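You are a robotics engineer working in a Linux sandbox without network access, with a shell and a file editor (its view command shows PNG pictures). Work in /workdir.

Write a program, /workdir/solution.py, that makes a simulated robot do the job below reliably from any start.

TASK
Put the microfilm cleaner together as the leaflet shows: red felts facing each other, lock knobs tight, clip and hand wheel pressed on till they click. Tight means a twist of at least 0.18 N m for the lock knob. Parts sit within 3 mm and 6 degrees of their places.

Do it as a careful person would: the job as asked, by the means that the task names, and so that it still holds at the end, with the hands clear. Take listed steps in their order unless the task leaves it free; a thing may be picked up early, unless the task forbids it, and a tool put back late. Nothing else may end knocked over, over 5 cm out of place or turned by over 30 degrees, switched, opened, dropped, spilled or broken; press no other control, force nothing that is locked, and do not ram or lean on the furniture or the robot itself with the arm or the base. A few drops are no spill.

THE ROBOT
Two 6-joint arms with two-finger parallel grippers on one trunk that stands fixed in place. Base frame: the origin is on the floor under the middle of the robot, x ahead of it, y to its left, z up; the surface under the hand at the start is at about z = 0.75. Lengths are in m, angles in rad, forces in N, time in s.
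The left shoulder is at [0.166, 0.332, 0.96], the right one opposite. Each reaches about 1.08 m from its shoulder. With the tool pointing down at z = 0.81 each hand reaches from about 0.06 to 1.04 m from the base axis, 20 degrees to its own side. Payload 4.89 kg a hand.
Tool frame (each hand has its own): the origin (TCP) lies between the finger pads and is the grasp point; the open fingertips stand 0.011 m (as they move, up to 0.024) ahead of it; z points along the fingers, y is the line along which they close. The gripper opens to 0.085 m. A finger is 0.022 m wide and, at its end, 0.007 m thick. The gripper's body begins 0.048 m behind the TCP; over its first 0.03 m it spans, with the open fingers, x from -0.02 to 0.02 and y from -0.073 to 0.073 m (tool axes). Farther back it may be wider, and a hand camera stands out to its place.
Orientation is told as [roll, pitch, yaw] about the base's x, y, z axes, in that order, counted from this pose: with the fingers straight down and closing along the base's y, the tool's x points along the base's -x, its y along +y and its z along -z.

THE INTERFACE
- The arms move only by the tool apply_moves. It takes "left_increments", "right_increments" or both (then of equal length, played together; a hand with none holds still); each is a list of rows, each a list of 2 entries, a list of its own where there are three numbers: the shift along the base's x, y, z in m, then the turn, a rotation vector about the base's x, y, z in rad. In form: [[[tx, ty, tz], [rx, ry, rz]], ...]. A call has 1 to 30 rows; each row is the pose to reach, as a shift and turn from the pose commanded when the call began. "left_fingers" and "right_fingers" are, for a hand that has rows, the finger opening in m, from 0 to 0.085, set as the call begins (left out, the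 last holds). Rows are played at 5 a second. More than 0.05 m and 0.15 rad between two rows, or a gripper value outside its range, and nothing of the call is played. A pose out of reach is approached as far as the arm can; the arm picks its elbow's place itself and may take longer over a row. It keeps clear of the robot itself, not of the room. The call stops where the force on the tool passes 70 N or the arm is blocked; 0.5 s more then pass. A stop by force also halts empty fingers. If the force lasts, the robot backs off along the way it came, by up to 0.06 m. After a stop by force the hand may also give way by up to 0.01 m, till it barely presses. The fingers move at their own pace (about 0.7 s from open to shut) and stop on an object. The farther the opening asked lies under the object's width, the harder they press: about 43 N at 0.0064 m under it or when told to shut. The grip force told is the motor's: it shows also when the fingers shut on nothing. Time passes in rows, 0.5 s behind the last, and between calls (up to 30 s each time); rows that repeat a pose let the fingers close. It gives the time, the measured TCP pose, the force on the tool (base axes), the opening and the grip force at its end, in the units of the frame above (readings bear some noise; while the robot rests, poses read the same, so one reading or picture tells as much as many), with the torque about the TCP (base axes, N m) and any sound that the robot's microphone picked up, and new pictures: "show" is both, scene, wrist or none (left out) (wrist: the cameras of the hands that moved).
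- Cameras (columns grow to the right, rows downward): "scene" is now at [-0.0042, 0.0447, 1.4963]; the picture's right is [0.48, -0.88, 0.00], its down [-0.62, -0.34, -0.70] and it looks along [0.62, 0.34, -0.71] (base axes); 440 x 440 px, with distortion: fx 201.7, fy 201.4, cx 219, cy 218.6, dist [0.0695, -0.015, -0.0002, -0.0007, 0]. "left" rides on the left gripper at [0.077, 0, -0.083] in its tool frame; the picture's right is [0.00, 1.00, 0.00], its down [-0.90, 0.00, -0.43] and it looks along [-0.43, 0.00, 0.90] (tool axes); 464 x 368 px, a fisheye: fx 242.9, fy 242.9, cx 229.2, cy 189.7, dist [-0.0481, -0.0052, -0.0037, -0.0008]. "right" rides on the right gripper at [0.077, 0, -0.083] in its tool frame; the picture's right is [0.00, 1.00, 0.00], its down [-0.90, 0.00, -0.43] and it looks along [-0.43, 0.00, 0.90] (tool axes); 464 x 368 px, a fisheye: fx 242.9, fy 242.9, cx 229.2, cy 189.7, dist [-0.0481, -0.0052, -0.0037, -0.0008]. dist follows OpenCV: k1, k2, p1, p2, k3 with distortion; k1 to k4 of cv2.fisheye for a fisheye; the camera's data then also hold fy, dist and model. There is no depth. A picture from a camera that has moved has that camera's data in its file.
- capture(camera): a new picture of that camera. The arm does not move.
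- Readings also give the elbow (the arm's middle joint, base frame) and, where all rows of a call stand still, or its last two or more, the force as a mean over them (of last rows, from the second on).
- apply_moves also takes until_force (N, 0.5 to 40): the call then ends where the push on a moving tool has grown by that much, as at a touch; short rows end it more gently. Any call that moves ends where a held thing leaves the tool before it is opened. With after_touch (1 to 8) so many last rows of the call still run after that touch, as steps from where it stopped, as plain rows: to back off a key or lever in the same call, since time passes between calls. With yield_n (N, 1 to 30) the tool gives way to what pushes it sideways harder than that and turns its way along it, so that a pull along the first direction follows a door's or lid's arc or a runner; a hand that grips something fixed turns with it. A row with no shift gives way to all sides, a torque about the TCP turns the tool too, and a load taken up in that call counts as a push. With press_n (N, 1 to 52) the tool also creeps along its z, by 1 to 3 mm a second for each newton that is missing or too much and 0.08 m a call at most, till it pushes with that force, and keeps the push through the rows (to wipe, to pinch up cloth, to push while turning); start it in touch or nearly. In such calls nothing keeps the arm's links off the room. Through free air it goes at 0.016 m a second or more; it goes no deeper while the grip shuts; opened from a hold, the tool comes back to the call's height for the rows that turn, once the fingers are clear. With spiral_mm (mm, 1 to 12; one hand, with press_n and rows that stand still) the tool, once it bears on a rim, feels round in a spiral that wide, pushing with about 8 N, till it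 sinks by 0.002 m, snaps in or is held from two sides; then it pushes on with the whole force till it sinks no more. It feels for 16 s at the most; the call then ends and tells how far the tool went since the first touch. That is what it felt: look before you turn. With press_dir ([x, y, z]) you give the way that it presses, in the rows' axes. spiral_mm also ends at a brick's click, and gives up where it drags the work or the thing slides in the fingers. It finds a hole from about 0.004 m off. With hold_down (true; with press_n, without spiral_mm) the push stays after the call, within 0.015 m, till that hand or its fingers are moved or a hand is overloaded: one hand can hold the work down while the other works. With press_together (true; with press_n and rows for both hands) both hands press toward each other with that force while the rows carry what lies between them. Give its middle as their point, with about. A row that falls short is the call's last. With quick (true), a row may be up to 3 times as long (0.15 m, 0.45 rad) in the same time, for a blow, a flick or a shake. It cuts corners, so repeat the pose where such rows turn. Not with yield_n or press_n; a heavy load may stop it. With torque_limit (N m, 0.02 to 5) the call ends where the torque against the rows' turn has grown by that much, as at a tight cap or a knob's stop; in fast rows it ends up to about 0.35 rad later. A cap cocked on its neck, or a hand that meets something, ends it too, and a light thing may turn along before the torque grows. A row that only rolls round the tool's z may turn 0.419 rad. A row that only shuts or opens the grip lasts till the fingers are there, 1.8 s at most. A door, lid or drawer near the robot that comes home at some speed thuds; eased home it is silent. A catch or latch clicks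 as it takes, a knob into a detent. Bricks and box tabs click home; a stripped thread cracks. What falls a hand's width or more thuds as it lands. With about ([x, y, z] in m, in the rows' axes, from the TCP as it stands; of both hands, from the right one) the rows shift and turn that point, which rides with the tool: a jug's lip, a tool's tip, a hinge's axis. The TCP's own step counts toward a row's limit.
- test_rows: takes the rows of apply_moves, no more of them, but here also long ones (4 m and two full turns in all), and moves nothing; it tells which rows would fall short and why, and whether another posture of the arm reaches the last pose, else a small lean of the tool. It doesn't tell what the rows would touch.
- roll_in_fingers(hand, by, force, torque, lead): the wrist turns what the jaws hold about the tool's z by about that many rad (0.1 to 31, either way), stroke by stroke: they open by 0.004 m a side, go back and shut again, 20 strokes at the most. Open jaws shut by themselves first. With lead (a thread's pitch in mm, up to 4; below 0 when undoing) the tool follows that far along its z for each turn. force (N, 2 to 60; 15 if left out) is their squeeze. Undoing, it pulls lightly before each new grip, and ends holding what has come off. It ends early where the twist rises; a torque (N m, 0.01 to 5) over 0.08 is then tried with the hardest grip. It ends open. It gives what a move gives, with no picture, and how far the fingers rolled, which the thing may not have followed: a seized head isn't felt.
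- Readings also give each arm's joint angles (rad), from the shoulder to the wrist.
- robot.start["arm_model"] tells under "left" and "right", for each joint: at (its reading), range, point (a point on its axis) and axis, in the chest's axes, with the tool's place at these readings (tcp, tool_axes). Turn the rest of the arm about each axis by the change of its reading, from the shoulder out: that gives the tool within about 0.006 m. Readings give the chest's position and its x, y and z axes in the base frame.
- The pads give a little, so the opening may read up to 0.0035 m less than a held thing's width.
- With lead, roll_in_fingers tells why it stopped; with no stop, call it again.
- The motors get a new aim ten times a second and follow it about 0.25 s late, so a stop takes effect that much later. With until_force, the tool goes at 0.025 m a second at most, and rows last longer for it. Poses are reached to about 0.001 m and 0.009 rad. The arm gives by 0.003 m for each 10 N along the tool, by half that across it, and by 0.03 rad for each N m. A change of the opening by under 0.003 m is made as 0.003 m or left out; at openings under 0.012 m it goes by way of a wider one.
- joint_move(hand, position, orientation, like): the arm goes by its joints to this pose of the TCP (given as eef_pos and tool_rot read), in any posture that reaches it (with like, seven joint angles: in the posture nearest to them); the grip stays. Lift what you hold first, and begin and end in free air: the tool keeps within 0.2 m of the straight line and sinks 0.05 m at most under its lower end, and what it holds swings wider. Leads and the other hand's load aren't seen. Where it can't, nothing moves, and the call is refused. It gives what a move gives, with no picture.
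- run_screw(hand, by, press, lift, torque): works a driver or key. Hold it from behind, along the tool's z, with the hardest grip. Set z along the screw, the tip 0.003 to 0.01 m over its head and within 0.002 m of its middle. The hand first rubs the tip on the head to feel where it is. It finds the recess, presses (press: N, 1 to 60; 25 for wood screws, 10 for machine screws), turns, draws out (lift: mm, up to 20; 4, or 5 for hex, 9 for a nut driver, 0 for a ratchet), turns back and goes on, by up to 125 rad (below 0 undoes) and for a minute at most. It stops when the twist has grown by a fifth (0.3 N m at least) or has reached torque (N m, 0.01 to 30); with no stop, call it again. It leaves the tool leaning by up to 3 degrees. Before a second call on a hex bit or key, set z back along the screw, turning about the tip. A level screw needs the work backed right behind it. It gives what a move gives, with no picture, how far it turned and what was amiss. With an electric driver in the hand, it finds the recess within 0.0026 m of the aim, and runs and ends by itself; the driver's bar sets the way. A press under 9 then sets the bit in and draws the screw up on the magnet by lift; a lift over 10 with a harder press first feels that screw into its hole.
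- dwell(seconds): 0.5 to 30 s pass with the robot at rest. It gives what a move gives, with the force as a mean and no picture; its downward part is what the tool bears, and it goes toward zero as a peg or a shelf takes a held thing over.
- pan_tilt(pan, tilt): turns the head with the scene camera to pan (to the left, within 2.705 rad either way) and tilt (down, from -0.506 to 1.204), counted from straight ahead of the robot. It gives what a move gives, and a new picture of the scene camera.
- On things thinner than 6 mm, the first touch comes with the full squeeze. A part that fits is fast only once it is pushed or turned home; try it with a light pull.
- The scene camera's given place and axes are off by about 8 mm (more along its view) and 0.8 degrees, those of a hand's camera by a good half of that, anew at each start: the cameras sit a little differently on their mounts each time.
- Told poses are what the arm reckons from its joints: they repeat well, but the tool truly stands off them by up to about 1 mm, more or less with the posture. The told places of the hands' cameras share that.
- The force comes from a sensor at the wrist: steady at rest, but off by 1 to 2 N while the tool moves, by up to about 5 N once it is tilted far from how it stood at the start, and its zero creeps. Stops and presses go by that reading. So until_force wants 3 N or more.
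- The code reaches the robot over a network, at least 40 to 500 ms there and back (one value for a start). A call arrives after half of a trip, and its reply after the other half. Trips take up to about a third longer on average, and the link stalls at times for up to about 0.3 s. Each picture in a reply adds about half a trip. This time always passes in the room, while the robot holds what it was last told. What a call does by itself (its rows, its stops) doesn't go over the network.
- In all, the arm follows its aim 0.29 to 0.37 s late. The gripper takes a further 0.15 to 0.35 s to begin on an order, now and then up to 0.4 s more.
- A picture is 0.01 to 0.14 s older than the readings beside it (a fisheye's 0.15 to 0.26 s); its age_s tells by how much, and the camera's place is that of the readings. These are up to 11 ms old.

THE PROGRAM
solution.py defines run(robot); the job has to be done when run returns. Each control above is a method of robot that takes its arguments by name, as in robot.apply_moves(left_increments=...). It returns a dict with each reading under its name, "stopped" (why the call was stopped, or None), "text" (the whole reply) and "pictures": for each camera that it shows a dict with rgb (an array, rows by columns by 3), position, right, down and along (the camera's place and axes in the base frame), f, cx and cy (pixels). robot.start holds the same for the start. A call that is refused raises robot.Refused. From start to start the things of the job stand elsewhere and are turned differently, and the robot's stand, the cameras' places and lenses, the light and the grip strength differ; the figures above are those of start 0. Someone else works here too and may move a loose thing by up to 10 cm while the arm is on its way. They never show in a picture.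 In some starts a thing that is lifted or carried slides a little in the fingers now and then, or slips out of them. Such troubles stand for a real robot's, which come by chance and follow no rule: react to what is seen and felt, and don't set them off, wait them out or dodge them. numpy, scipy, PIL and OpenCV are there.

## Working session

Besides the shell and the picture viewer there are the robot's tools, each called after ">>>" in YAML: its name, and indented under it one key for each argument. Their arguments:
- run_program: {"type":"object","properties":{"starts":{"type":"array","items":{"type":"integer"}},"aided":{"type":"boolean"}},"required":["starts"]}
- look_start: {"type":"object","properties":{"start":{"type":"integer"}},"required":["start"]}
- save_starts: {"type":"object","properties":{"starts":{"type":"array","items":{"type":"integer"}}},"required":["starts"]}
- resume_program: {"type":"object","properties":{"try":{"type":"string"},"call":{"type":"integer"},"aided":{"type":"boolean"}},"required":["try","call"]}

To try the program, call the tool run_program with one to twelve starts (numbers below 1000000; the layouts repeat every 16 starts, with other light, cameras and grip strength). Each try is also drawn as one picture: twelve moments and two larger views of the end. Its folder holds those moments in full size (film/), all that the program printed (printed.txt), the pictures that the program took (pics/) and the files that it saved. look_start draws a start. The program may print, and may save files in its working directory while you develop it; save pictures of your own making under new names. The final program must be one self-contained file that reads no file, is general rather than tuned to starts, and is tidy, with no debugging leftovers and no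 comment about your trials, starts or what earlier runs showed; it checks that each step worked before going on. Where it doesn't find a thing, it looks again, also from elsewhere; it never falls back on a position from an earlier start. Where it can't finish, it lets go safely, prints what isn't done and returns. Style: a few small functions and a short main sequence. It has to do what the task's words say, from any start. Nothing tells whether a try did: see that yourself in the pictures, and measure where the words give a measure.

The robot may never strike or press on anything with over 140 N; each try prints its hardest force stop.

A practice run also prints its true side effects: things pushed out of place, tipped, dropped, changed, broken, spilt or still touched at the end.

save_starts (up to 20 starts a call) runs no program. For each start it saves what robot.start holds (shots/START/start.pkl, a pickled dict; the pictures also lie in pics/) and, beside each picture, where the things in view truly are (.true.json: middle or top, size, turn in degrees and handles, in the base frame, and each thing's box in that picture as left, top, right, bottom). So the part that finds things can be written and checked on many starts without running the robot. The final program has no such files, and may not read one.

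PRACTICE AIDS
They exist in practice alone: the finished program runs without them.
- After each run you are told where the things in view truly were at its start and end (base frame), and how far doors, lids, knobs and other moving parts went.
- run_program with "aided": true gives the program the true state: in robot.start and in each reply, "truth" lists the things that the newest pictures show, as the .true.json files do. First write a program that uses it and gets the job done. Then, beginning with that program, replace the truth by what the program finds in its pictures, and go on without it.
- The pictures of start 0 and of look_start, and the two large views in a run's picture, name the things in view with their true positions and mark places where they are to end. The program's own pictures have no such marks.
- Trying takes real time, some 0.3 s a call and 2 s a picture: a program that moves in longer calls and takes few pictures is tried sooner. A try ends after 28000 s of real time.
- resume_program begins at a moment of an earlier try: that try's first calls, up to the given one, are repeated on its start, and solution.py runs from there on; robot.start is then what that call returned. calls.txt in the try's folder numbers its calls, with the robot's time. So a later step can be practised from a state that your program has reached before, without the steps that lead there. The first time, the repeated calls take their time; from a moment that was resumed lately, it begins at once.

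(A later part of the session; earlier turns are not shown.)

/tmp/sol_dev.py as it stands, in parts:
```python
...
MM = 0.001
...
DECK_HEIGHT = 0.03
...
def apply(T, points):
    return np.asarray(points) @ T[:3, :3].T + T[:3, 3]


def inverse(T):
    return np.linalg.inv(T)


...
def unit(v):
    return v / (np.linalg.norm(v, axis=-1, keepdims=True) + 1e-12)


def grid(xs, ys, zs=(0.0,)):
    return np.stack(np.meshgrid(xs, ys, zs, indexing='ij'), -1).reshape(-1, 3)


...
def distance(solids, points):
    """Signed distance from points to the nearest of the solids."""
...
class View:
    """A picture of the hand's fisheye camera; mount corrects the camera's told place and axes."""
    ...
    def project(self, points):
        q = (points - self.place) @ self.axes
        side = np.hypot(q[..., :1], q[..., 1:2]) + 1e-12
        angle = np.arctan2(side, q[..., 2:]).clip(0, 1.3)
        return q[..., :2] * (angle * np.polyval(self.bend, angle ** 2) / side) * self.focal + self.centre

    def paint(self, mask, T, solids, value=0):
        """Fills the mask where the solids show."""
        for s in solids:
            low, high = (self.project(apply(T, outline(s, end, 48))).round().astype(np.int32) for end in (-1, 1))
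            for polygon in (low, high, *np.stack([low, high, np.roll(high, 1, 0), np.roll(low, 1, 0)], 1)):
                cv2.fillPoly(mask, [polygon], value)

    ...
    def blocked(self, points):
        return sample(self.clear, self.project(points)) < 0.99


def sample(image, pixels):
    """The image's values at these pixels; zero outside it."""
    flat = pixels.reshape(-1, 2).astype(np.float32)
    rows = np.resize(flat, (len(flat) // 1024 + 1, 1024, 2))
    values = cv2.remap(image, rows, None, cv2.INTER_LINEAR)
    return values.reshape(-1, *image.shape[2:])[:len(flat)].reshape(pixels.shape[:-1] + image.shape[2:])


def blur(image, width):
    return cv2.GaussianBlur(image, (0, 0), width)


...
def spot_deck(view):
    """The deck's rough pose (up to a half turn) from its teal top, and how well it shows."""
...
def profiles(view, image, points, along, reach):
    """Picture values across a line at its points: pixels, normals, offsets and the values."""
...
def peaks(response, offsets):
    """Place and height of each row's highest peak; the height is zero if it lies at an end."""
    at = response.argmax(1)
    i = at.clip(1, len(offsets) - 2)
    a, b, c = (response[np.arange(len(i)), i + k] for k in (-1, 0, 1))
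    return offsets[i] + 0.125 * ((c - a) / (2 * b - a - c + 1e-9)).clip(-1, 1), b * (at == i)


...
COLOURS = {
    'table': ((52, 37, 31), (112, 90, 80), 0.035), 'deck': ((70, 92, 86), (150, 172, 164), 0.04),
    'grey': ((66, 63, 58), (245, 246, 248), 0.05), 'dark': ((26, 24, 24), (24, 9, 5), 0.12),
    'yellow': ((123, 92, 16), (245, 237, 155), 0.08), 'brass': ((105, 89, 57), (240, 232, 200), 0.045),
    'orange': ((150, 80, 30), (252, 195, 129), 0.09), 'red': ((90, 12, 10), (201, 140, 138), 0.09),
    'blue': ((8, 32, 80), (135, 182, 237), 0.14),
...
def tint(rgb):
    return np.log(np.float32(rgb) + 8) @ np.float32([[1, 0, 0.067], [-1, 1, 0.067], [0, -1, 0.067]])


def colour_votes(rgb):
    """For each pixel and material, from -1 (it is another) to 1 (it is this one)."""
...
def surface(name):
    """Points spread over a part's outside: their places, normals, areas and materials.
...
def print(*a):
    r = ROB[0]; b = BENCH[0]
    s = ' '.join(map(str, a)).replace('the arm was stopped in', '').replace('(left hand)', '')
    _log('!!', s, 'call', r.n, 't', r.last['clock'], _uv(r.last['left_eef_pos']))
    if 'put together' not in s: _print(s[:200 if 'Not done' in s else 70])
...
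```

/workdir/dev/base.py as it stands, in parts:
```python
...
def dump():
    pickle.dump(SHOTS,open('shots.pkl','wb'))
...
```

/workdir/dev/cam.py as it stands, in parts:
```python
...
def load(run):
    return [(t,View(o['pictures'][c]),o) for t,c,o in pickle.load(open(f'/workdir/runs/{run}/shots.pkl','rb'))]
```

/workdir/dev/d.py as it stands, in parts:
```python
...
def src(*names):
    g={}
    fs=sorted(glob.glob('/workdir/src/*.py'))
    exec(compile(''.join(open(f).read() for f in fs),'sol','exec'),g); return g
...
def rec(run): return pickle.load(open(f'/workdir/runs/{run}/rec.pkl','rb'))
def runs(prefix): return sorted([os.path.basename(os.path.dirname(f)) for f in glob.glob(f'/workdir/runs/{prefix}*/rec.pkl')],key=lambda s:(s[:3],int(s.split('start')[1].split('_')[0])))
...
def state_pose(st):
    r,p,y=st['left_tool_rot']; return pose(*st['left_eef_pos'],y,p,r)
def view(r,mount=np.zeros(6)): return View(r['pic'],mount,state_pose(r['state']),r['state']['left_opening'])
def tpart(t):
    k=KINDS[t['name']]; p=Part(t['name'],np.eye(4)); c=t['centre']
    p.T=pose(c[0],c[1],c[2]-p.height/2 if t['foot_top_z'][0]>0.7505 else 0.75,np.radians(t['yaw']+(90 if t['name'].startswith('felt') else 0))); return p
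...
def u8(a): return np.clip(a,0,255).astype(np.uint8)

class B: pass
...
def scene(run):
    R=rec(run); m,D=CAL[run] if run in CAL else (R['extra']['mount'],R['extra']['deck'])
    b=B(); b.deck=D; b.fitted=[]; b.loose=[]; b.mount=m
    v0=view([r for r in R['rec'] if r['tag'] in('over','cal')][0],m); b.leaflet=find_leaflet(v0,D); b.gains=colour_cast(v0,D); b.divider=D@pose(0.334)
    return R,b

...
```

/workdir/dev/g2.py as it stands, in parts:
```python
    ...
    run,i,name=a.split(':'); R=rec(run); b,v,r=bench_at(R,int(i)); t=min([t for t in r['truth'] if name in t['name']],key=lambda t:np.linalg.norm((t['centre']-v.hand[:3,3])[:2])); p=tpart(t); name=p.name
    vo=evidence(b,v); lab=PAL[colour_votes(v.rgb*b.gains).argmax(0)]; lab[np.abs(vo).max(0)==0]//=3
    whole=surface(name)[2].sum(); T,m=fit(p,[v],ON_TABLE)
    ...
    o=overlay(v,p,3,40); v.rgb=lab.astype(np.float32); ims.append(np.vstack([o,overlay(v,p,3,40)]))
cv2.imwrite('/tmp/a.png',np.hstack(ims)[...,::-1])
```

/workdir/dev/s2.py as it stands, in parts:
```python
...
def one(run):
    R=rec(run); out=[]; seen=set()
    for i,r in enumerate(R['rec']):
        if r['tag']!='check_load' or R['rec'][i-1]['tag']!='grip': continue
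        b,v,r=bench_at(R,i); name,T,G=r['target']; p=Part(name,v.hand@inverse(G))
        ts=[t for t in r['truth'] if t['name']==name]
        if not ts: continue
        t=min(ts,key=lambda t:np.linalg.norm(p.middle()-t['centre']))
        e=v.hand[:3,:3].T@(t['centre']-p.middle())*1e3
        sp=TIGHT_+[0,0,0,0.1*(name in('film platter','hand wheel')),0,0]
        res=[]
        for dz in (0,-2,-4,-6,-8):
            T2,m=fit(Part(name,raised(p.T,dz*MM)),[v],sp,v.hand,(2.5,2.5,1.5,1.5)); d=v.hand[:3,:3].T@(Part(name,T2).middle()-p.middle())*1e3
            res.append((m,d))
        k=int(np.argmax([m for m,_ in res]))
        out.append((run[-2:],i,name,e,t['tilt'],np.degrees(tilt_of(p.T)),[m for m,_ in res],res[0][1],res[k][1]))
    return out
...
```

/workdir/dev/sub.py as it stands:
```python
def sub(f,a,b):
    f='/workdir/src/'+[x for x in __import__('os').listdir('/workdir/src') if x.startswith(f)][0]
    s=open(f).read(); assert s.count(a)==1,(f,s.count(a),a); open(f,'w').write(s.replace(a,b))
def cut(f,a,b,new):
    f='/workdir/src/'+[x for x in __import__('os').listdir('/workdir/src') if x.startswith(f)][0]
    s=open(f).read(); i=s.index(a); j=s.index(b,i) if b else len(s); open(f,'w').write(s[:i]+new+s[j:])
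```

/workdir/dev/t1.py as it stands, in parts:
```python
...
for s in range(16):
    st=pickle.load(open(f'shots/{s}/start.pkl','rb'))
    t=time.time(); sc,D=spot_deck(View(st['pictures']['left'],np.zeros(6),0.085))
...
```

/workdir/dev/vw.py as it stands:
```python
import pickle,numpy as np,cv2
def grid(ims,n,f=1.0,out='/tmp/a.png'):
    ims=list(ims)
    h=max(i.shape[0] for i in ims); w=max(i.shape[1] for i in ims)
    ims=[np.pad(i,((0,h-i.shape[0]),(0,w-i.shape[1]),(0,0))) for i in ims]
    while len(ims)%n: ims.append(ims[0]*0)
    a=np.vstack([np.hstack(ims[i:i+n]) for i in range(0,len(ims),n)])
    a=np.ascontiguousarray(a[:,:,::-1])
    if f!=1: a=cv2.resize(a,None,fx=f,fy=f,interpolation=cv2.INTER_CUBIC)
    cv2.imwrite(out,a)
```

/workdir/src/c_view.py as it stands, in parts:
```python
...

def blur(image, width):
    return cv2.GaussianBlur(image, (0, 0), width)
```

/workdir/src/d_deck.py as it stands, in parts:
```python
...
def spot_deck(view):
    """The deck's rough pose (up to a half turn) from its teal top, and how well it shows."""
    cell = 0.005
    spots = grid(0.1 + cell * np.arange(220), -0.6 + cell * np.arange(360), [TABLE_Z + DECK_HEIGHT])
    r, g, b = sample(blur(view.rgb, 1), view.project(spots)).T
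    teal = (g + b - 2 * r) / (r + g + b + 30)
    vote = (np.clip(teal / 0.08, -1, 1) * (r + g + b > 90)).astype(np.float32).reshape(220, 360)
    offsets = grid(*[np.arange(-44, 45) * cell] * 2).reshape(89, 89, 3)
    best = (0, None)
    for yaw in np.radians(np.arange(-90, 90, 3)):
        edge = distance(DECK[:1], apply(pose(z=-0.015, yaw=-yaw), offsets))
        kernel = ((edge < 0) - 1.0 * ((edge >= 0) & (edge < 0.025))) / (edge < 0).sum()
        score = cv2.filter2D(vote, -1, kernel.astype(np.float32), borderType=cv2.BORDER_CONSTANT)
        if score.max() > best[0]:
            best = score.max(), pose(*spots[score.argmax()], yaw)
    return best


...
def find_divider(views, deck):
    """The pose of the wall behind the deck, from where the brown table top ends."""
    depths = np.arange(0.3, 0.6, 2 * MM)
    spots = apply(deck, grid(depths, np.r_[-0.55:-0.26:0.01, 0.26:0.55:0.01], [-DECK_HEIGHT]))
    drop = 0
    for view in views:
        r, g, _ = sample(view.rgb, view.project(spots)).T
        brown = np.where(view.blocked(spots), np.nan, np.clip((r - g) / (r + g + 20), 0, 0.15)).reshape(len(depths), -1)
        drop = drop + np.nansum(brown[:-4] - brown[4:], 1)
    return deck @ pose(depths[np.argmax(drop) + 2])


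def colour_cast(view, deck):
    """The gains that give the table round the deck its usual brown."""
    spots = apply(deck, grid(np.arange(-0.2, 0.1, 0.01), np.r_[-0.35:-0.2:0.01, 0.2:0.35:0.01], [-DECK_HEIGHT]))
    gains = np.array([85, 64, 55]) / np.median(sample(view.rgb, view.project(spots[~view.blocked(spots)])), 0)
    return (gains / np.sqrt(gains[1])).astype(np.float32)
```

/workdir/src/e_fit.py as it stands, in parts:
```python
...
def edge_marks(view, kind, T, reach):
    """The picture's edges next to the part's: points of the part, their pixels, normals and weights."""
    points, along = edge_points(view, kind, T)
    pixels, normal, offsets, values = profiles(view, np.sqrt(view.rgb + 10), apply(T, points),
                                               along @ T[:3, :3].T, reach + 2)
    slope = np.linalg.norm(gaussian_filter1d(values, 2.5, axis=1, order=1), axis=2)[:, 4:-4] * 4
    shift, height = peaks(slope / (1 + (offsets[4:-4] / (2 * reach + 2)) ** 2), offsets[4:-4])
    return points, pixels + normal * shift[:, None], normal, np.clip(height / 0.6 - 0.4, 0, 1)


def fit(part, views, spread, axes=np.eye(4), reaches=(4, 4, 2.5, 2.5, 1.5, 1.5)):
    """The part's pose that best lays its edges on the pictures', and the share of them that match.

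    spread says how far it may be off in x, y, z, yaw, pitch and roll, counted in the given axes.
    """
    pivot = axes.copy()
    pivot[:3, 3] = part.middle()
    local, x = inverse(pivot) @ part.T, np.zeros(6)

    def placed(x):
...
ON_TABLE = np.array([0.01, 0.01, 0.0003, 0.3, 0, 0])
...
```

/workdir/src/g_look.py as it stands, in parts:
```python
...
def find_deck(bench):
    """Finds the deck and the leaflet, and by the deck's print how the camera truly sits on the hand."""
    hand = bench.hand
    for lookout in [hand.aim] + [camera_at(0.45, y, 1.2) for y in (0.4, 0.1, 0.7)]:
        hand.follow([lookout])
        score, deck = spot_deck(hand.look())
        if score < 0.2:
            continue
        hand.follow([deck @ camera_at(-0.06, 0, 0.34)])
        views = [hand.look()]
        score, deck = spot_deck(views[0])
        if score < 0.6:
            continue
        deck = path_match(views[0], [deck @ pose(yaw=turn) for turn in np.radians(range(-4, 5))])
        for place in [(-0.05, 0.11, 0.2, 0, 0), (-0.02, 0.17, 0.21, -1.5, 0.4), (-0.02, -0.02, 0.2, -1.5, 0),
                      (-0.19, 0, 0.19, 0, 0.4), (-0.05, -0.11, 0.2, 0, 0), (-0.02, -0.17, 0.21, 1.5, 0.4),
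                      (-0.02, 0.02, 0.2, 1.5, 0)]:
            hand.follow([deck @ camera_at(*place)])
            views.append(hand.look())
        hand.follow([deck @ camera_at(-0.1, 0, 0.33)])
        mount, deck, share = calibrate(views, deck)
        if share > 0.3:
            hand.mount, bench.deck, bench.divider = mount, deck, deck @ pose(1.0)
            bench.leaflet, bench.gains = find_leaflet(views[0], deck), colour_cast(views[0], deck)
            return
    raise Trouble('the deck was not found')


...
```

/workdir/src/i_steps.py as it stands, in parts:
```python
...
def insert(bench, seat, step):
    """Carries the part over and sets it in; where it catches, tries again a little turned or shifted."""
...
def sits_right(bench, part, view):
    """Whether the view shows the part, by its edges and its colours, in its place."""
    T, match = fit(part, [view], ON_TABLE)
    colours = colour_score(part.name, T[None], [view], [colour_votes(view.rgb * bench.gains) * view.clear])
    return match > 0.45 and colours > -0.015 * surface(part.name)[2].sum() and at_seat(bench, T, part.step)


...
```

```bash
cd /workdir/dev && python3 - <<'EOF'
from sub import *
cut('e_',"    pixels, normal, offsets, values = profiles(view, np.sqrt(view.rgb + 10), apply(T, points),","    shift, height = peaks(slope /","""    pixels, normal, offsets, values = profiles(view, view.rgb, apply(T, points), along @ T[:3, :3].T, reach + 2)
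    slope = np.linalg.norm(gaussian_filter1d(values, 2.5, axis=1, order=1), axis=2)[:, 4:-4]
    slope *= 2 / np.sqrt(values.mean((1, 2)) + 10)[:, None]
""")
EOF
cd /workdir; cat > dev/g5.py <<'EOF'
from d import *
S=pickle.load(open('/tmp/S.pkl','rb')); out={}
for run in sorted({s[0] for s in S}):
    R=rec(run); e=R['extra']; M={}
    for s in [s for s in S if s[0]==run]:
        v=view(R['rec'][s[1]],e['mount']); p=tpart(s[3]); T,m=fit(p,[v],ON_TABLE)
        if m<0.6: continue
        P,N,A,C=surface(p.name); Pw=apply(T,P); f=((N@T[:3,:3].T)*unit(v.place-Pw)).sum(1)>0.35
        eye=apply(inverse(T),v.place); f&=distance(p.kind.solids,P+np.arange(2,60,2)[:,None,None]*MM*unit(eye-P)).min(0)>0
        mask=np.zeros_like(v.clear); v.paint(mask,T,p.kind.solids,1); f&=sample(cv2.erode(mask,np.ones((5,5))),v.project(Pw))>0.99
        c=sample(blur(v.rgb,0.7),v.project(Pw))
        for k in set(C): M.setdefault((p.name,list(COLOURS)[k]),[]).append(c[f&(C==k)])
    v=view(R['rec'][1],e['mount']); D=e['deck']
    def at(P): return [sample(v.rgb,v.project(P[~v.blocked(P)]))]
    M['table','']=at(apply(D,grid(np.arange(-0.2,0.1,0.01),np.r_[-0.35:-0.2:0.01,0.2:0.35:0.01],[-DECK_HEIGHT])))
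    M['deck','']=at(apply(D,grid(np.arange(-0.08,0.08,0.01),np.arange(-0.15,0.15,0.01))))
    L=at(apply(e['leaflet'],grid(np.arange(0.005,0.2,0.005),np.arange(-0.2,0.2,0.01))))[0]; M['paper','']=[L[L.sum(1)>np.percentile(L.sum(1),55)]]
    out[run]={k:np.vstack(x) for k,x in M.items()}
pickle.dump(out,open('/tmp/col.pkl','wb'))
keys=[('table',''),('deck',''),('paper',''),('film platter','grey'),('guide roller','grey'),('felt pad block','grey'),('lock knob','brass')]
print([k[0] for k in keys])
X=np.array([[np.median(tint(out[r][k]),0) for k in keys] for r in out])
for r,x in zip(out,X): print(r[-2:],' | '.join(f'{a*100:4.0f}{b*100:4.0f}{c*100:4.0f}' for a,b,c in x))
for nm,ref in (('none',0*X[:,0]),('table',X[:,0]),('deck',X[:,1]),('paper',X[:,2]),('d+p',X[:,1:3].mean(1)),('all',X[:,:3].mean(1))): print(nm,((X-ref[:,None])[...,:2].std(0)*100).round(1).tolist())
print('paper rgb',np.median([np.median(out[r]['paper',''],0) for r in out],0),'deck',np.median([np.median(out[r]['deck',''],0) for r in out],0))
EOF
python3 dev/g5.py
```

```text
['table', 'deck', 'paper', 'film platter', 'guide roller', 'felt pad block', 'lock knob']Traceback (most recent call last):
  File "/workdir/dev/g5.py", line 22, in <module>
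    X=np.array([[np.median(tint(out[r][k]),0) for k in keys] for r in out])
                                ~~~~~~^^^
KeyError: ('guide roller', 'grey')
```

```bash
cd /workdir; sed -i "s/^X=np.array(\[\[np.median(tint(out\[r\]\[k\]),0) for k in keys\] for r in out\])/X=np.array([[np.median(tint(out[r][k]),0) if k in out[r] and len(out[r][k]) else [np.nan]*3 for k in keys] for r in out])/; s/((X-ref\[:,None\])\[...,:2\].std(0)\*100)/(np.nanstd((X-ref[:,None])[...,:2],0)*100)/" dev/g5.py; python3 dev/g5.py
```

```text
['table', 'deck', 'paper', 'film platter', 'guide roller', 'felt pad block', 'lock knob']
64   28  16  86 |  -18   8  98 |    2   5 109 |    1   4 104 |    1   4 106 |   -0   2 104 |    8  30 104
65   28  16  88 |  -13   7 101 |    1   4 108 |    0   1 110 |    5  10 100 |    2   4 100 |    8  26 105
66   31  16  85 |  -17   7  97 |    4   5 108 |    2   2 104 |    4   8 102 |    3   4  99 |   10  27 103
67   28  17  87 |  -17   8 100 |    1   4 109 |    0   2 107 |   -1   3 108 |   -1   2 105 |   11  34 101
68   23   9  89 |  -18   2 100 |    1   2 108 |    0   0 109 |    0   4 100 |   -1  -1  99 |    8  28 101
69   19   8  89 |  -21   1 100 |   -1  -0 109 |   -2  -2 110 |   -1   3 103 |   -5  -2  98 |    4  21 105
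70   25  19  85 |  -17  10  98 |    0   6 107 |   -1   2 109 |    1  10 101 |    0   9  95 |    8  36 101
71   24  13  84 |  -19   5  95 |    1   3 106 |   -0   1 105 |    1   6 100 |   -0   1  91 |   11  33  98
72   22   8  88 |  -20   2  99 |    1   3 108 |   -0   1 109 |  nan nan nan |   -2  -1  93 |    7  25 102
73   28  18  88 |  -15   9 101 |    3   6 110 |    2   4 108 |    5  11 101 |    3   7  98 |   11  33 103
74   30  20  86 |  -14  12  97 |    5   8 109 |    4   6 108 |    7  13  99 |    8  10  96 |   16  41  99
75   25  16  87 |  -18   8  99 |    3   6 109 |    2   3 108 |    3  11  99 |   -0   5  93 |   11  37 100
77   25  12  86 |  -22   5  96 |    1   4 109 |   -1   0 106 |   -1   2 107 |   -2  -1 104 |    9  30 101
78   24  13  89 |  -17   5 100 |    2   3 109 |    1   1 107 |    2   4 106 |    1   2  92 |    9  28 102
79   23  13  87 |  -21   5  99 |    0   3 109 |   -1   1 107 |   -0   3 109 |   -2   1 102 |    7  29 103
none [[3.0, 3.5], [2.5, 3.0], [1.6, 1.9], [1.4, 1.7], [2.6, 3.6], [2.8, 3.6], [2.6, 5.0]]
table [[0.0, 0.0], [2.0, 0.7], [2.0, 2.0], [2.2, 2.2], [2.2, 2.5], [1.8, 1.6], [2.2, 3.1]]
deck [[2.0, 0.7], [0.0, 0.0], [1.9, 1.5], [1.9, 1.6], [1.3, 2.4], [1.6, 1.5], [2.3, 3.0]]
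paper [[2.0, 2.0], [1.9, 1.5], [0.0, 0.0], [0.4, 0.7], [1.5, 2.4], [1.5, 2.1], [1.6, 3.5]]
d+p [[1.8, 1.3], [0.9, 0.7], [0.9, 0.7], [1.0, 1.0], [1.1, 2.3], [1.2, 1.7], [1.8, 3.2]]
all [[1.2, 0.9], [1.1, 0.3], [1.1, 1.2], [1.3, 1.4], [1.3, 2.3], [1.2, 1.5], [1.7, 3.1]]
paper rgb [219.61 218.27 210.27] deck [113.48 142.04 135.01]
```

>>> save_starts:
  starts: [100,101,102,103,104,105,106,107,108,109,110,111,112,113,114,115,116,117,118,119]

```text
shots/100: start.pkl, pics/000_scene.true.json, pics/000_right.true.json, pics/000_left.true.json
shots/101: start.pkl, pics/000_scene.true.json, pics/000_right.true.json, pics/000_left.true.json
shots/102: start.pkl, pics/000_scene.true.json, pics/000_right.true.json, pics/000_left.true.json
shots/103: start.pkl, pics/000_scene.true.json, pics/000_right.true.json, pics/000_left.true.json
shots/104: start.pkl, pics/000_scene.true.json, pics/000_right.true.json, pics/000_left.true.json
shots/105: start.pkl, pics/000_scene.true.json, pics/000_right.true.json, pics/000_left.true.json
shots/106: start.pkl, pics/000_scene.true.json, pics/000_right.true.json, pics/000_left.true.json
shots/107: start.pkl, pics/000_scene.true.json, pics/000_right.true.json, pics/000_left.true.json
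shots/108: start.pkl, pics/000_scene.true.json, pics/000_right.true.json, pics/000_left.true.json
shots/109: start.pkl, pics/000_scene.true.json, pics/000_right.true.json, pics/000_left.true.json
shots/110: start.pkl, pics/000_scene.true.json, pics/000_right.true.json, pics/000_left.true.json
shots/111: start.pkl, pics/000_scene.true.json, pics/000_right.true.json, pics/000_left.true.json
shots/112: start.pkl, pics/000_scene.true.json, pics/000_right.true.json, pics/000_left.true.json
shots/113: start.pkl, pics/000_scene.true.json, pics/000_right.true.json, pics/000_left.true.json
shots/114: start.pkl, pics/000_scene.true.json, pics/000_right.true.json, pics/000_left.true.json
shots/115: start.pkl, pics/000_scene.true.json, pics/000_right.true.json, pics/000_left.true.json
shots/116: start.pkl, pics/000_scene.true.json, pics/000_right.true.json, pics/000_left.true.json
shots/117: start.pkl, pics/000_scene.true.json, pics/000_right.true.json, pics/000_left.true.json
shots/118: start.pkl, pics/000_scene.true.json, pics/000_right.true.json, pics/000_left.true.json
shots/119: start.pkl, pics/000_scene.true.json, pics/000_right.true.json, pics/000_left.true.json
```

>>> save_starts:
  starts: [120,121,122,123,124,125,126,127,128,129,130,131,132,133,134,135,136,137,138,139]

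```text
shots/120: start.pkl, pics/000_scene.true.json, pics/000_right.true.json, pics/000_left.true.json
shots/121: start.pkl, pics/000_scene.true.json, pics/000_right.true.json, pics/000_left.true.json
shots/122: start.pkl, pics/000_scene.true.json, pics/000_right.true.json, pics/000_left.true.json
shots/123: start.pkl, pics/000_scene.true.json, pics/000_right.true.json, pics/000_left.true.json
shots/124: start.pkl, pics/000_scene.true.json, pics/000_right.true.json, pics/000_left.true.json
shots/125: start.pkl, pics/000_scene.true.json, pics/000_right.true.json, pics/000_left.true.json
shots/126: start.pkl, pics/000_scene.true.json, pics/000_right.true.json, pics/000_left.true.json
shots/127: start.pkl, pics/000_scene.true.json, pics/000_right.true.json, pics/000_left.true.json
shots/128: start.pkl, pics/000_scene.true.json, pics/000_right.true.json, pics/000_left.true.json
shots/129: start.pkl, pics/000_scene.true.json, pics/000_right.true.json, pics/000_left.true.json
shots/130: start.pkl, pics/000_scene.true.json, pics/000_right.true.json, pics/000_left.true.json
shots/131: start.pkl, pics/000_scene.true.json, pics/000_right.true.json, pics/000_left.true.json
shots/132: start.pkl, pics/000_scene.true.json, pics/000_right.true.json, pics/000_left.true.json
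shots/133: start.pkl, pics/000_scene.true.json, pics/000_right.true.json, pics/000_left.true.json
shots/134: start.pkl, pics/000_scene.true.json, pics/000_right.true.json, pics/000_left.true.json
shots/135: start.pkl, pics/000_scene.true.json, pics/000_right.true.json, pics/000_left.true.json
shots/136: start.pkl, pics/000_scene.true.json, pics/000_right.true.json, pics/000_left.true.json
shots/137: start.pkl, pics/000_scene.true.json, pics/000_right.true.json, pics/000_left.true.json
shots/138: start.pkl, pics/000_scene.true.json, pics/000_right.true.json, pics/000_left.true.json
shots/139: start.pkl, pics/000_scene.true.json, pics/000_right.true.json, pics/000_left.true.json
```

>>> save_starts:
  starts: [140,141,142,143,144,145,146,147,148,149,150,151,152,153,154,155,156,157,158,76]

```text
shots/140: start.pkl, pics/000_scene.true.json, pics/000_right.true.json, pics/000_left.true.json
shots/141: start.pkl, pics/000_scene.true.json, pics/000_right.true.json, pics/000_left.true.json
shots/142: start.pkl, pics/000_scene.true.json, pics/000_right.true.json, pics/000_left.true.json
shots/143: start.pkl, pics/000_scene.true.json, pics/000_right.true.json, pics/000_left.true.json
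shots/144: start.pkl, pics/000_scene.true.json, pics/000_right.true.json, pics/000_left.true.json
shots/145: start.pkl, pics/000_scene.true.json, pics/000_right.true.json, pics/000_left.true.json
shots/146: start.pkl, pics/000_scene.true.json, pics/000_right.true.json, pics/000_left.true.json
shots/147: start.pkl, pics/000_scene.true.json, pics/000_right.true.json, pics/000_left.true.json
shots/148: start.pkl, pics/000_scene.true.json, pics/000_right.true.json, pics/000_left.true.json
shots/149: start.pkl, pics/000_scene.true.json, pics/000_right.true.json, pics/000_left.true.json
shots/150: start.pkl, pics/000_scene.true.json, pics/000_right.true.json, pics/000_left.true.json
shots/151: start.pkl, pics/000_scene.true.json, pics/000_right.true.json, pics/000_left.true.json
shots/152: start.pkl, pics/000_scene.true.json, pics/000_right.true.json, pics/000_left.true.json
shots/153: start.pkl, pics/000_scene.true.json, pics/000_right.true.json, pics/000_left.true.json
shots/154: start.pkl, pics/000_scene.true.json, pics/000_right.true.json, pics/000_left.true.json
shots/155: start.pkl, pics/000_scene.true.json, pics/000_right.true.json, pics/000_left.true.json
shots/156: start.pkl, pics/000_scene.true.json, pics/000_right.true.json, pics/000_left.true.json
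shots/157: start.pkl, pics/000_scene.true.json, pics/000_right.true.json, pics/000_left.true.json
shots/158: start.pkl, pics/000_scene.true.json, pics/000_right.true.json, pics/000_left.true.json
shots/76: start.pkl, pics/000_scene.true.json, pics/000_right.true.json, pics/000_left.true.json
```

```bash
cd /workdir; cat > dev/g6.py <<'EOF'
from d import *
rows=[];ims=[]
for s in sorted(int(x) for x in os.listdir('shots')):
    st=pickle.load(open(f'shots/{s}/start.pkl','rb')); v=View(st['pictures']['left'],np.zeros(6),state_pose(st),0.085)
    px=v.rgb[v.clear>0]; med=np.median(px,0); g=cv2.cvtColor(v.rgb,cv2.COLOR_RGB2GRAY)
    noise=np.median(np.abs(g-cv2.medianBlur(g,3))[v.clear>0]+0)*0+np.abs(g-blur(g,1))[(v.clear>0)&(np.abs(blur(g,1)-blur(g,3))<1)].mean()
    rows.append((s,*tint(med)*100,noise,spot_deck(v)[0])); ims.append((tint(med)[0]+tint(med)[1],s,cv2.resize(u8(v.rgb),None,fx=0.4,fy=0.4,interpolation=cv2.INTER_AREA)))
X=np.array(rows); print(np.percentile(X[:,1:],[0,5,25,50,75,95,100],0)); print([(int(x[0]),round(x[5],2)) for x in X if x[5]<0.45])
ims.sort(key=lambda a:a[0]); T=[cv2.putText(im,str(s),(3,12),0,0.45,(255,255,0),1) for _,s,im in ims]
while len(T)%10: T.append(T[0]*0)
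cv2.imwrite('/tmp/a.png',np.vstack([np.hstack(T[i:i+10]) for i in range(0,len(T),10)])[...,::-1])
EOF
python3 dev/g6.py
```

```text
[[12.84  2.35 81.58  0.39  0.52]
 [17.    8.17 83.05  0.49  0.76]
 [21.78 11.63 86.09  0.58  0.96]
 [23.88 14.7  88.26  0.7   1.06]
 [27.55 17.73 89.81  0.87  1.16]
 [31.06 22.07 91.39  1.29  1.27]
 [38.1  24.58 95.54  1.36  1.31]]
[]
```

View /tmp/a.png

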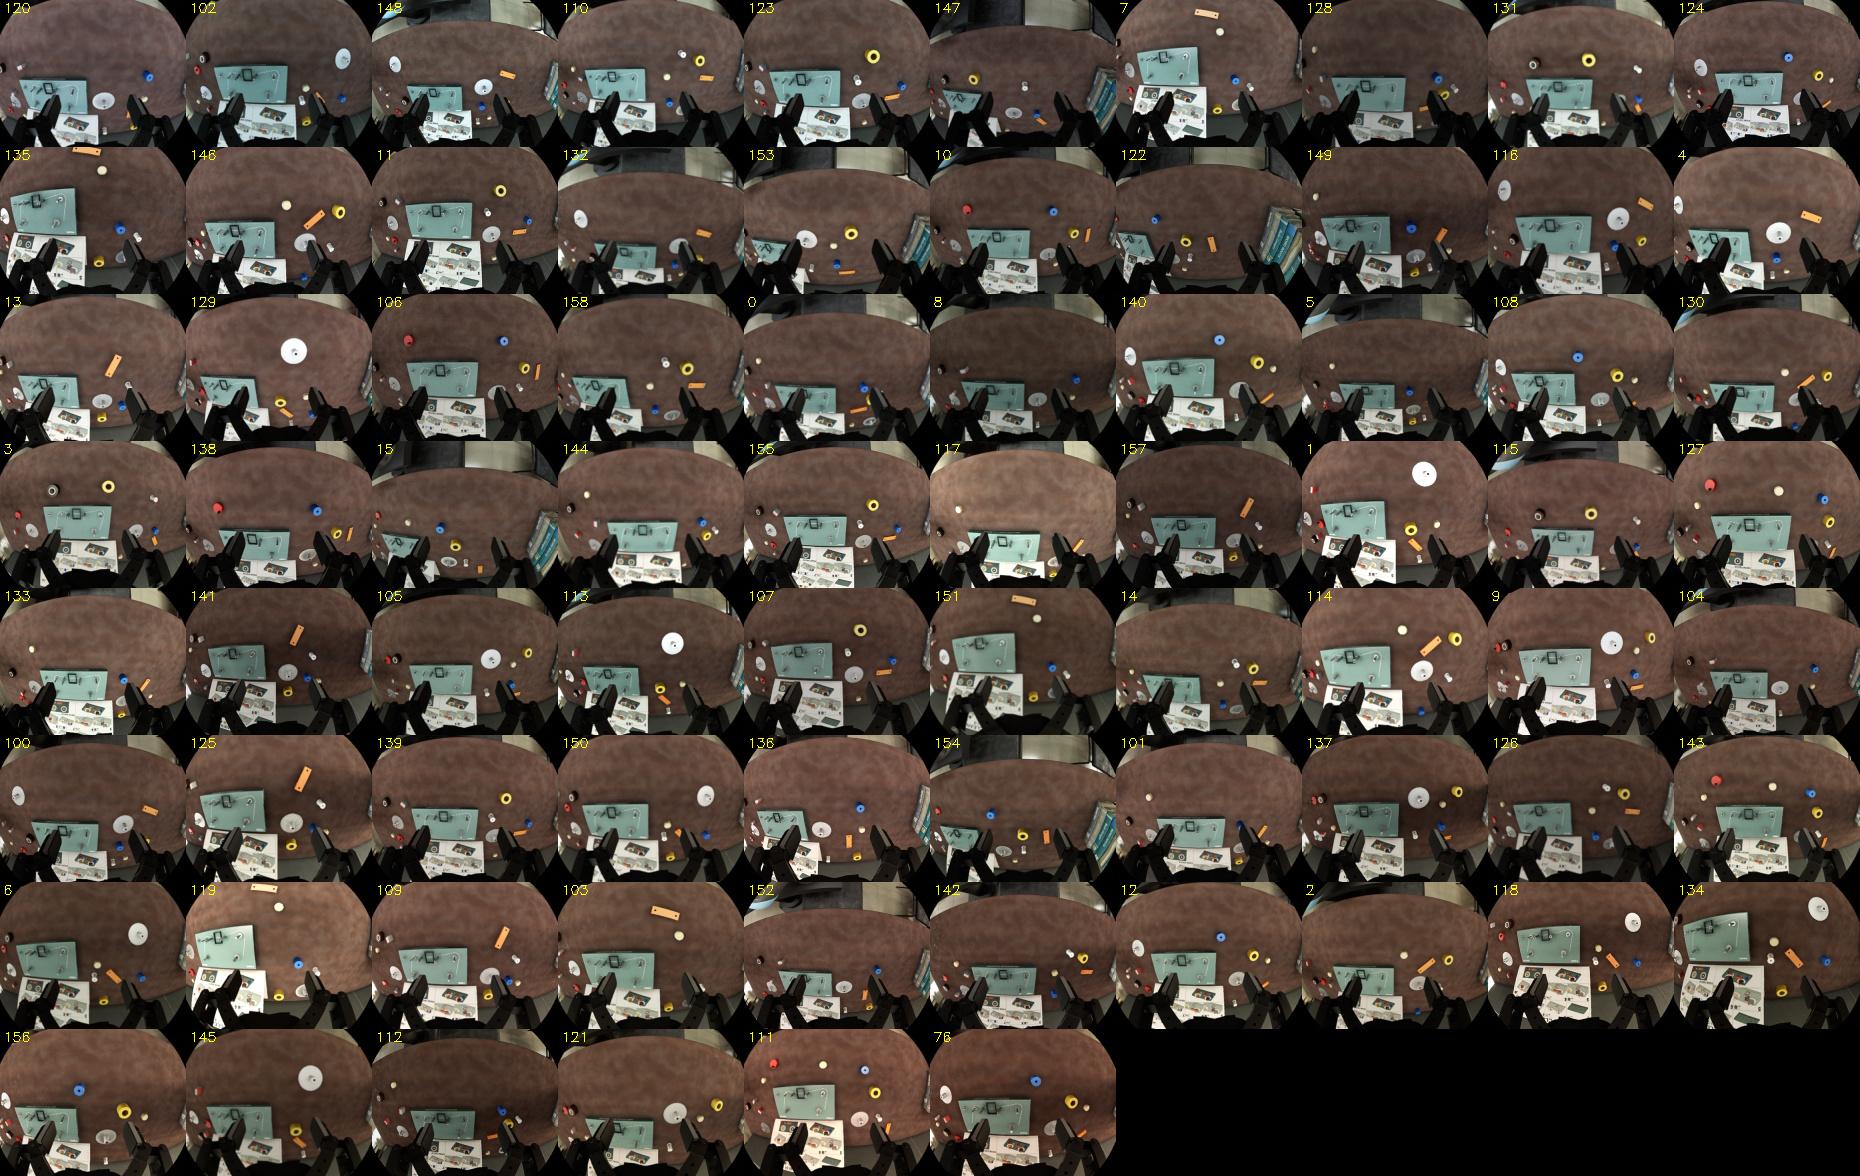

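```bash
cd /workdir/dev && python3 - <<'EOF'
from sub import *
cut('d_','def colour_cast(view, deck):',None,'')
s=open('/workdir/src/d_deck.py').read().rstrip('\n')+'\n'; open('/workdir/src/d_deck.py','w').write(s)
sub('c_','def blur(image, width):\n    return cv2.GaussianBlur(image, (0, 0), width)\n','''def blur(image, width):
    return cv2.GaussianBlur(image, (0, 0), width)


def colour_cast(view):
    """The gains that give the table its usual brown."""
    pixels = view.rgb[view.clear > 0]
    r, g, _ = pixels.T
    gains = np.array([85, 64, 55]) / np.median(pixels[(r > 1.05 * g) & (r < 1.8 * g) & (g > 30)], 0)
    return (gains / np.sqrt(gains[1])).astype(np.float32)


def balanced(view, gains):
    """The picture without its colour cast, which is weaker in the highlights."""
    return view.rgb * gains ** (1 - 0.65 * (view.rgb / 255) ** 2)
''')
sub('d_','sample(blur(view.rgb, 1), view.project(spots)).T','sample(blur(balanced(view, colour_cast(view)), 1), view.project(spots)).T')
sub('d_','sample(view.rgb, view.project(spots)).T','sample(balanced(view, colour_cast(view)), view.project(spots)).T')
sub('g_','colour_cast(views[0], deck)','colour_cast(views[0])')
sub('f_','colour_votes(view.rgb * bench.gains)','colour_votes(balanced(view, bench.gains))')
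EOF
cd /workdir; sed -i 's/b.gains=colour_cast(v0,D)/b.gains=colour_cast(v0)/; s/    r=R\[.rec.\]\[i\]; b.loose/    b.gains=colour_cast(view(R["rec"][1])); r=R["rec"][i]; b.loose/' dev/d.py; python3 dev/g6.py; cat > dev/g7.py <<'EOF'
from d import *
import d
C=pickle.load(open('/tmp/col.pkl','rb')); G={r:colour_cast(view(rec(r)['rec'][1])) for r in C}
print([round(spot_deck(view(r))[0],2) for r in rec('015_start76')['rec'][:4]])
def ev(**new):
    g=src(); g['COLOURS'].update(new); g['blur']=lambda x,w:x; names=list(g['COLOURS']); out={}
    for r in C:
        for (n,c),px in C[r].items():
            if not len(px) or n=='paper': continue
            b=B(); b.rgb=px[None]; vo=g['colour_votes'](balanced(b,G[r]))[:,0]
            k=names.index(c or n); out.setdefault((n[-6:],c),[]).append((vo[k].mean(),vo[names.index('grey')].clip(0).mean(),vo[names.index('brass')].clip(0).mean()))
    print(' '.join(f"{n}/{c[:3]} {np.min(v,0)[0]:.2f}/{np.median(v,0)[0]:.2f}" for (n,c),v in sorted(out.items())))
ev()
ev(brass=((105,89,57),(240,230,190),0.045))
ev(brass=((105,89,57),(240,230,185),0.055),grey=((66,63,57),(245,244,240),0.055))
ev(brass=((105,89,57),(240,230,185),0.06),grey=((66,63,57),(245,244,238),0.06))
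for key in (('guide roller','grey'),('lock knob','brass'),('hand wheel','dark'),('felt pad block','grey')):
    P=[]
    for r in C:
        if key in C[r]: b=B(); b.rgb=C[r][key]; P.append(balanced(b,G[r]))
    P=np.vstack(P); t=tint(P); o=np.argsort(t[:,2]); print(key,[(np.median(P[k],0).round().tolist(),(t[k,:2].std(0)*100).round().tolist()) for k in np.array_split(o,5)])
EOF
python3 dev/g7.py
```

```text
[[12.84  2.35 81.58  0.39  0.86]
 [17.    8.17 83.05  0.49  0.91]
 [21.78 11.63 86.09  0.58  1.02]
 [23.88 14.7  88.26  0.7   1.12]
 [27.55 17.73 89.81  0.87  1.22]
 [31.06 22.07 91.39  1.29  1.3 ]
 [38.1  24.58 95.54  1.36  1.37]]
[]
[np.float32(1.11), np.float32(1.35), np.float32(1.33), np.float32(1.33)]
 block/gre 0.56/0.83  block/red 0.91/0.99  wheel/dar 0.05/0.46  wheel/red 0.92/1.00 d clip/ora 0.97/1.00 deck/ 0.57/0.66 k knob/bra 0.79/0.96 latter/gre 1.00/1.00 m roll/dar 0.07/0.41 m roll/gre 0.64/0.91 roller/blu 0.95/1.00 roller/gre 0.81/0.97 table/ 0.41/0.61 y core/yel 1.00/1.00
 block/gre 0.56/0.83  block/red 0.91/0.99  wheel/dar 0.05/0.46  wheel/red 0.92/1.00 d clip/ora 0.97/1.00 deck/ 0.57/0.66 k knob/bra 0.80/0.96 latter/gre 1.00/1.00 m roll/dar 0.07/0.41 m roll/gre 0.93/0.99 roller/blu 0.95/1.00 roller/gre 0.85/0.97 table/ 0.41/0.61 y core/yel 1.00/1.00
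 block/gre 0.55/0.81  block/red 0.91/0.99  wheel/dar 0.05/0.46  wheel/red 0.92/1.00 d clip/ora 0.97/1.00 deck/ 0.57/0.66 k knob/bra 0.84/0.93 latter/gre 1.00/1.00 m roll/dar 0.07/0.41 m roll/gre 0.99/1.00 roller/blu 0.96/1.00 roller/gre 0.90/0.98 table/ 0.41/0.60 y core/yel 0.99/1.00
 block/gre 0.57/0.83  block/red 0.91/0.99  wheel/dar 0.05/0.46  wheel/red 0.92/1.00 d clip/ora 0.97/1.00 deck/ 0.56/0.66 k knob/bra 0.84/0.93 latter/gre 1.00/1.00 m roll/dar 0.07/0.41 m roll/gre 0.99/1.00 roller/blu 0.96/1.00 roller/gre 0.91/0.98 table/ 0.41/0.60 y core/yel 0.99/1.00
('guide roller', 'grey') [([90.0, 84.0, 75.0], [3.0, 3.0]), ([126.0, 121.0, 112.0], [3.0, 2.0]), ([170.0, 169.0, 161.0], [2.0, 2.0]), ([211.0, 209.0, 205.0], [1.0, 1.0]), ([231.0, 229.0, 226.0], [1.0, 1.0])]
('lock knob', 'brass') [([83.0, 69.0, 43.0], [4.0, 6.0]), ([143.0, 125.0, 87.0], [2.0, 3.0]), ([181.0, 164.0, 121.0], [2.0, 3.0]), ([203.0, 189.0, 148.0], [1.0, 3.0]), ([224.0, 211.0, 177.0], [1.0, 3.0])]
('hand wheel', 'dark') [([9.0, 3.0, 3.0], [33.0, 5.0]), ([17.0, 7.0, 6.0], [44.0, 6.0]), ([27.0, 15.0, 14.0], [48.0, 5.0]), ([48.0, 32.0, 31.0], [42.0, 4.0]), ([74.0, 57.0, 56.0], [28.0, 2.0])]
('felt pad block', 'grey') [([50.0, 47.0, 44.0], [5.0, 4.0]), ([82.0, 80.0, 78.0], [3.0, 3.0]), ([133.0, 132.0, 130.0], [4.0, 2.0]), ([169.0, 167.0, 167.0], [4.0, 1.0]), ([193.0, 191.0, 191.0], [4.0, 1.0])]
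```

```bash
cd /workdir; python3 - <<'EOF'
import sys; sys.path.insert(0,'dev')
from d import *
for run in runs('015')[:8]:
    R=rec(run); G={}
    for r in R['rec'][:90]: g=colour_cast(view(r)); G.setdefault(r['tag'],[]).append([np.log(g[0]/g[1]),np.log(g[1]/g[2]),np.log(g[1])])
    print(run[-2:],*[f"{k[:10]} {(np.mean(x,0)*100).round()}±{(np.std(x,0)*100).round()}" for k,x in G.items() if k!='check_load'])
EOF
grep -A6 "^film platter" runs/015_start79/log.txt | cut -c1-150 | sed -n '8,20p'
```

```text
68 find_deck [ 3.  4. -1.]±[1. 1. 3.] survey [2. 4. 3.]±[1. 1. 1.] inspect [2. 4. 5.]±[1. 1. 6.] grip [ 0.  3. 12.]±[1. 1. 7.] check_seat [2. 3. 1.]±[1. 1. 4.]
69 find_deck [ 7.  5. -6.]±[1. 1. 4.] survey [ 7.  4. -7.]±[1. 1. 2.] inspect [ 6.  4. -1.]±[1. 1. 6.] grip [6. 4. 3.]±[1. 2. 7.] check_seat [ 6.  4. -3.]±[1. 1. 2.]
70 find_deck [ 1. -7.  4.]±[1. 1. 4.] survey [-0. -7.  6.]±[1. 1. 4.] inspect [-0. -7.  7.]±[1. 1. 6.] grip [-2. -9. 15.]±[2. 2. 6.] check_seat [ 0. -8.  6.]±[1. 1. 6.]
71 find_deck [1. 0. 6.]±[1. 1. 3.] survey [-1.  1. 12.]±[1. 1. 4.] inspect [-1. -0. 12.]±[1. 1. 5.] grip [-2. -2. 16.]±[1. 4. 6.] check_seat [ 0. -1.  9.]±[1. 1. 5.]
72 find_deck [ 4.  5. -4.]±[1. 1. 4.] survey [ 3.  5. -1.]±[0. 1. 5.] inspect [3. 5. 1.]±[1. 1. 4.] grip [2. 4. 8.]±[1. 2. 7.] check_seat [3. 4. 1.]±[1. 1. 4.]
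73 find_deck [-3. -6. -2.]±[1. 0. 3.] survey [-3. -7. -1.]±[1. 1. 2.] inspect [-3. -6.  4.]±[1. 1. 4.] grip [-5. -8.  9.]±[1. 2. 6.] check_seat [-3. -7. -0.]±[1. 1. 3.]
74 find_deck [-5. -9.  0.]±[1. 1. 4.] survey [-5. -8.  2.]±[2. 0. 4.] inspect [ -6. -10.   7.]±[2. 1. 4.] grip [ -8. -11.  12.]±[1. 1. 5.] check_seat [-5. -9.  1.]±[1. 1. 5.]
75 find_deck [-0. -5.  2.]±[1. 1. 4.] survey [-1. -4.  4.]±[1. 1. 2.] inspect [-1. -5.  8.]±[1. 1. 4.] grip [-3. -6. 13.]±[2. 2. 5.] check_seat [-0. -6.  4.]±[1. 1. 3.]
    measure 0.77  | true [ 0.8  0.1 -0.6] tilt 0/0 dyaw 2.1
    measure 0.79  | true [ 0.7 -0.  -0.9] tilt 0/0 dyaw -0.3
    load 0.5 #22 SLID [  8.2   0.4 -10.1] rot [ 0.1 14.9  0.1]  | true [ 1.   0.1 -1.3] tilt 14/15 dyaw 6.0
    lower True [0.5 0.1 1.2] call 64
    sits True 0.75 #23  | true [ 1.  -0.2 -0.1] tilt 0/0 dyaw 5.8
film roll t 127.4 call 70 #24 spot [  24. -494.  -13.] -> [  24. -492.  -13.] views 1 | true [ 0.4 -0.6 -0.3] tilt 0/0 loose 10
```

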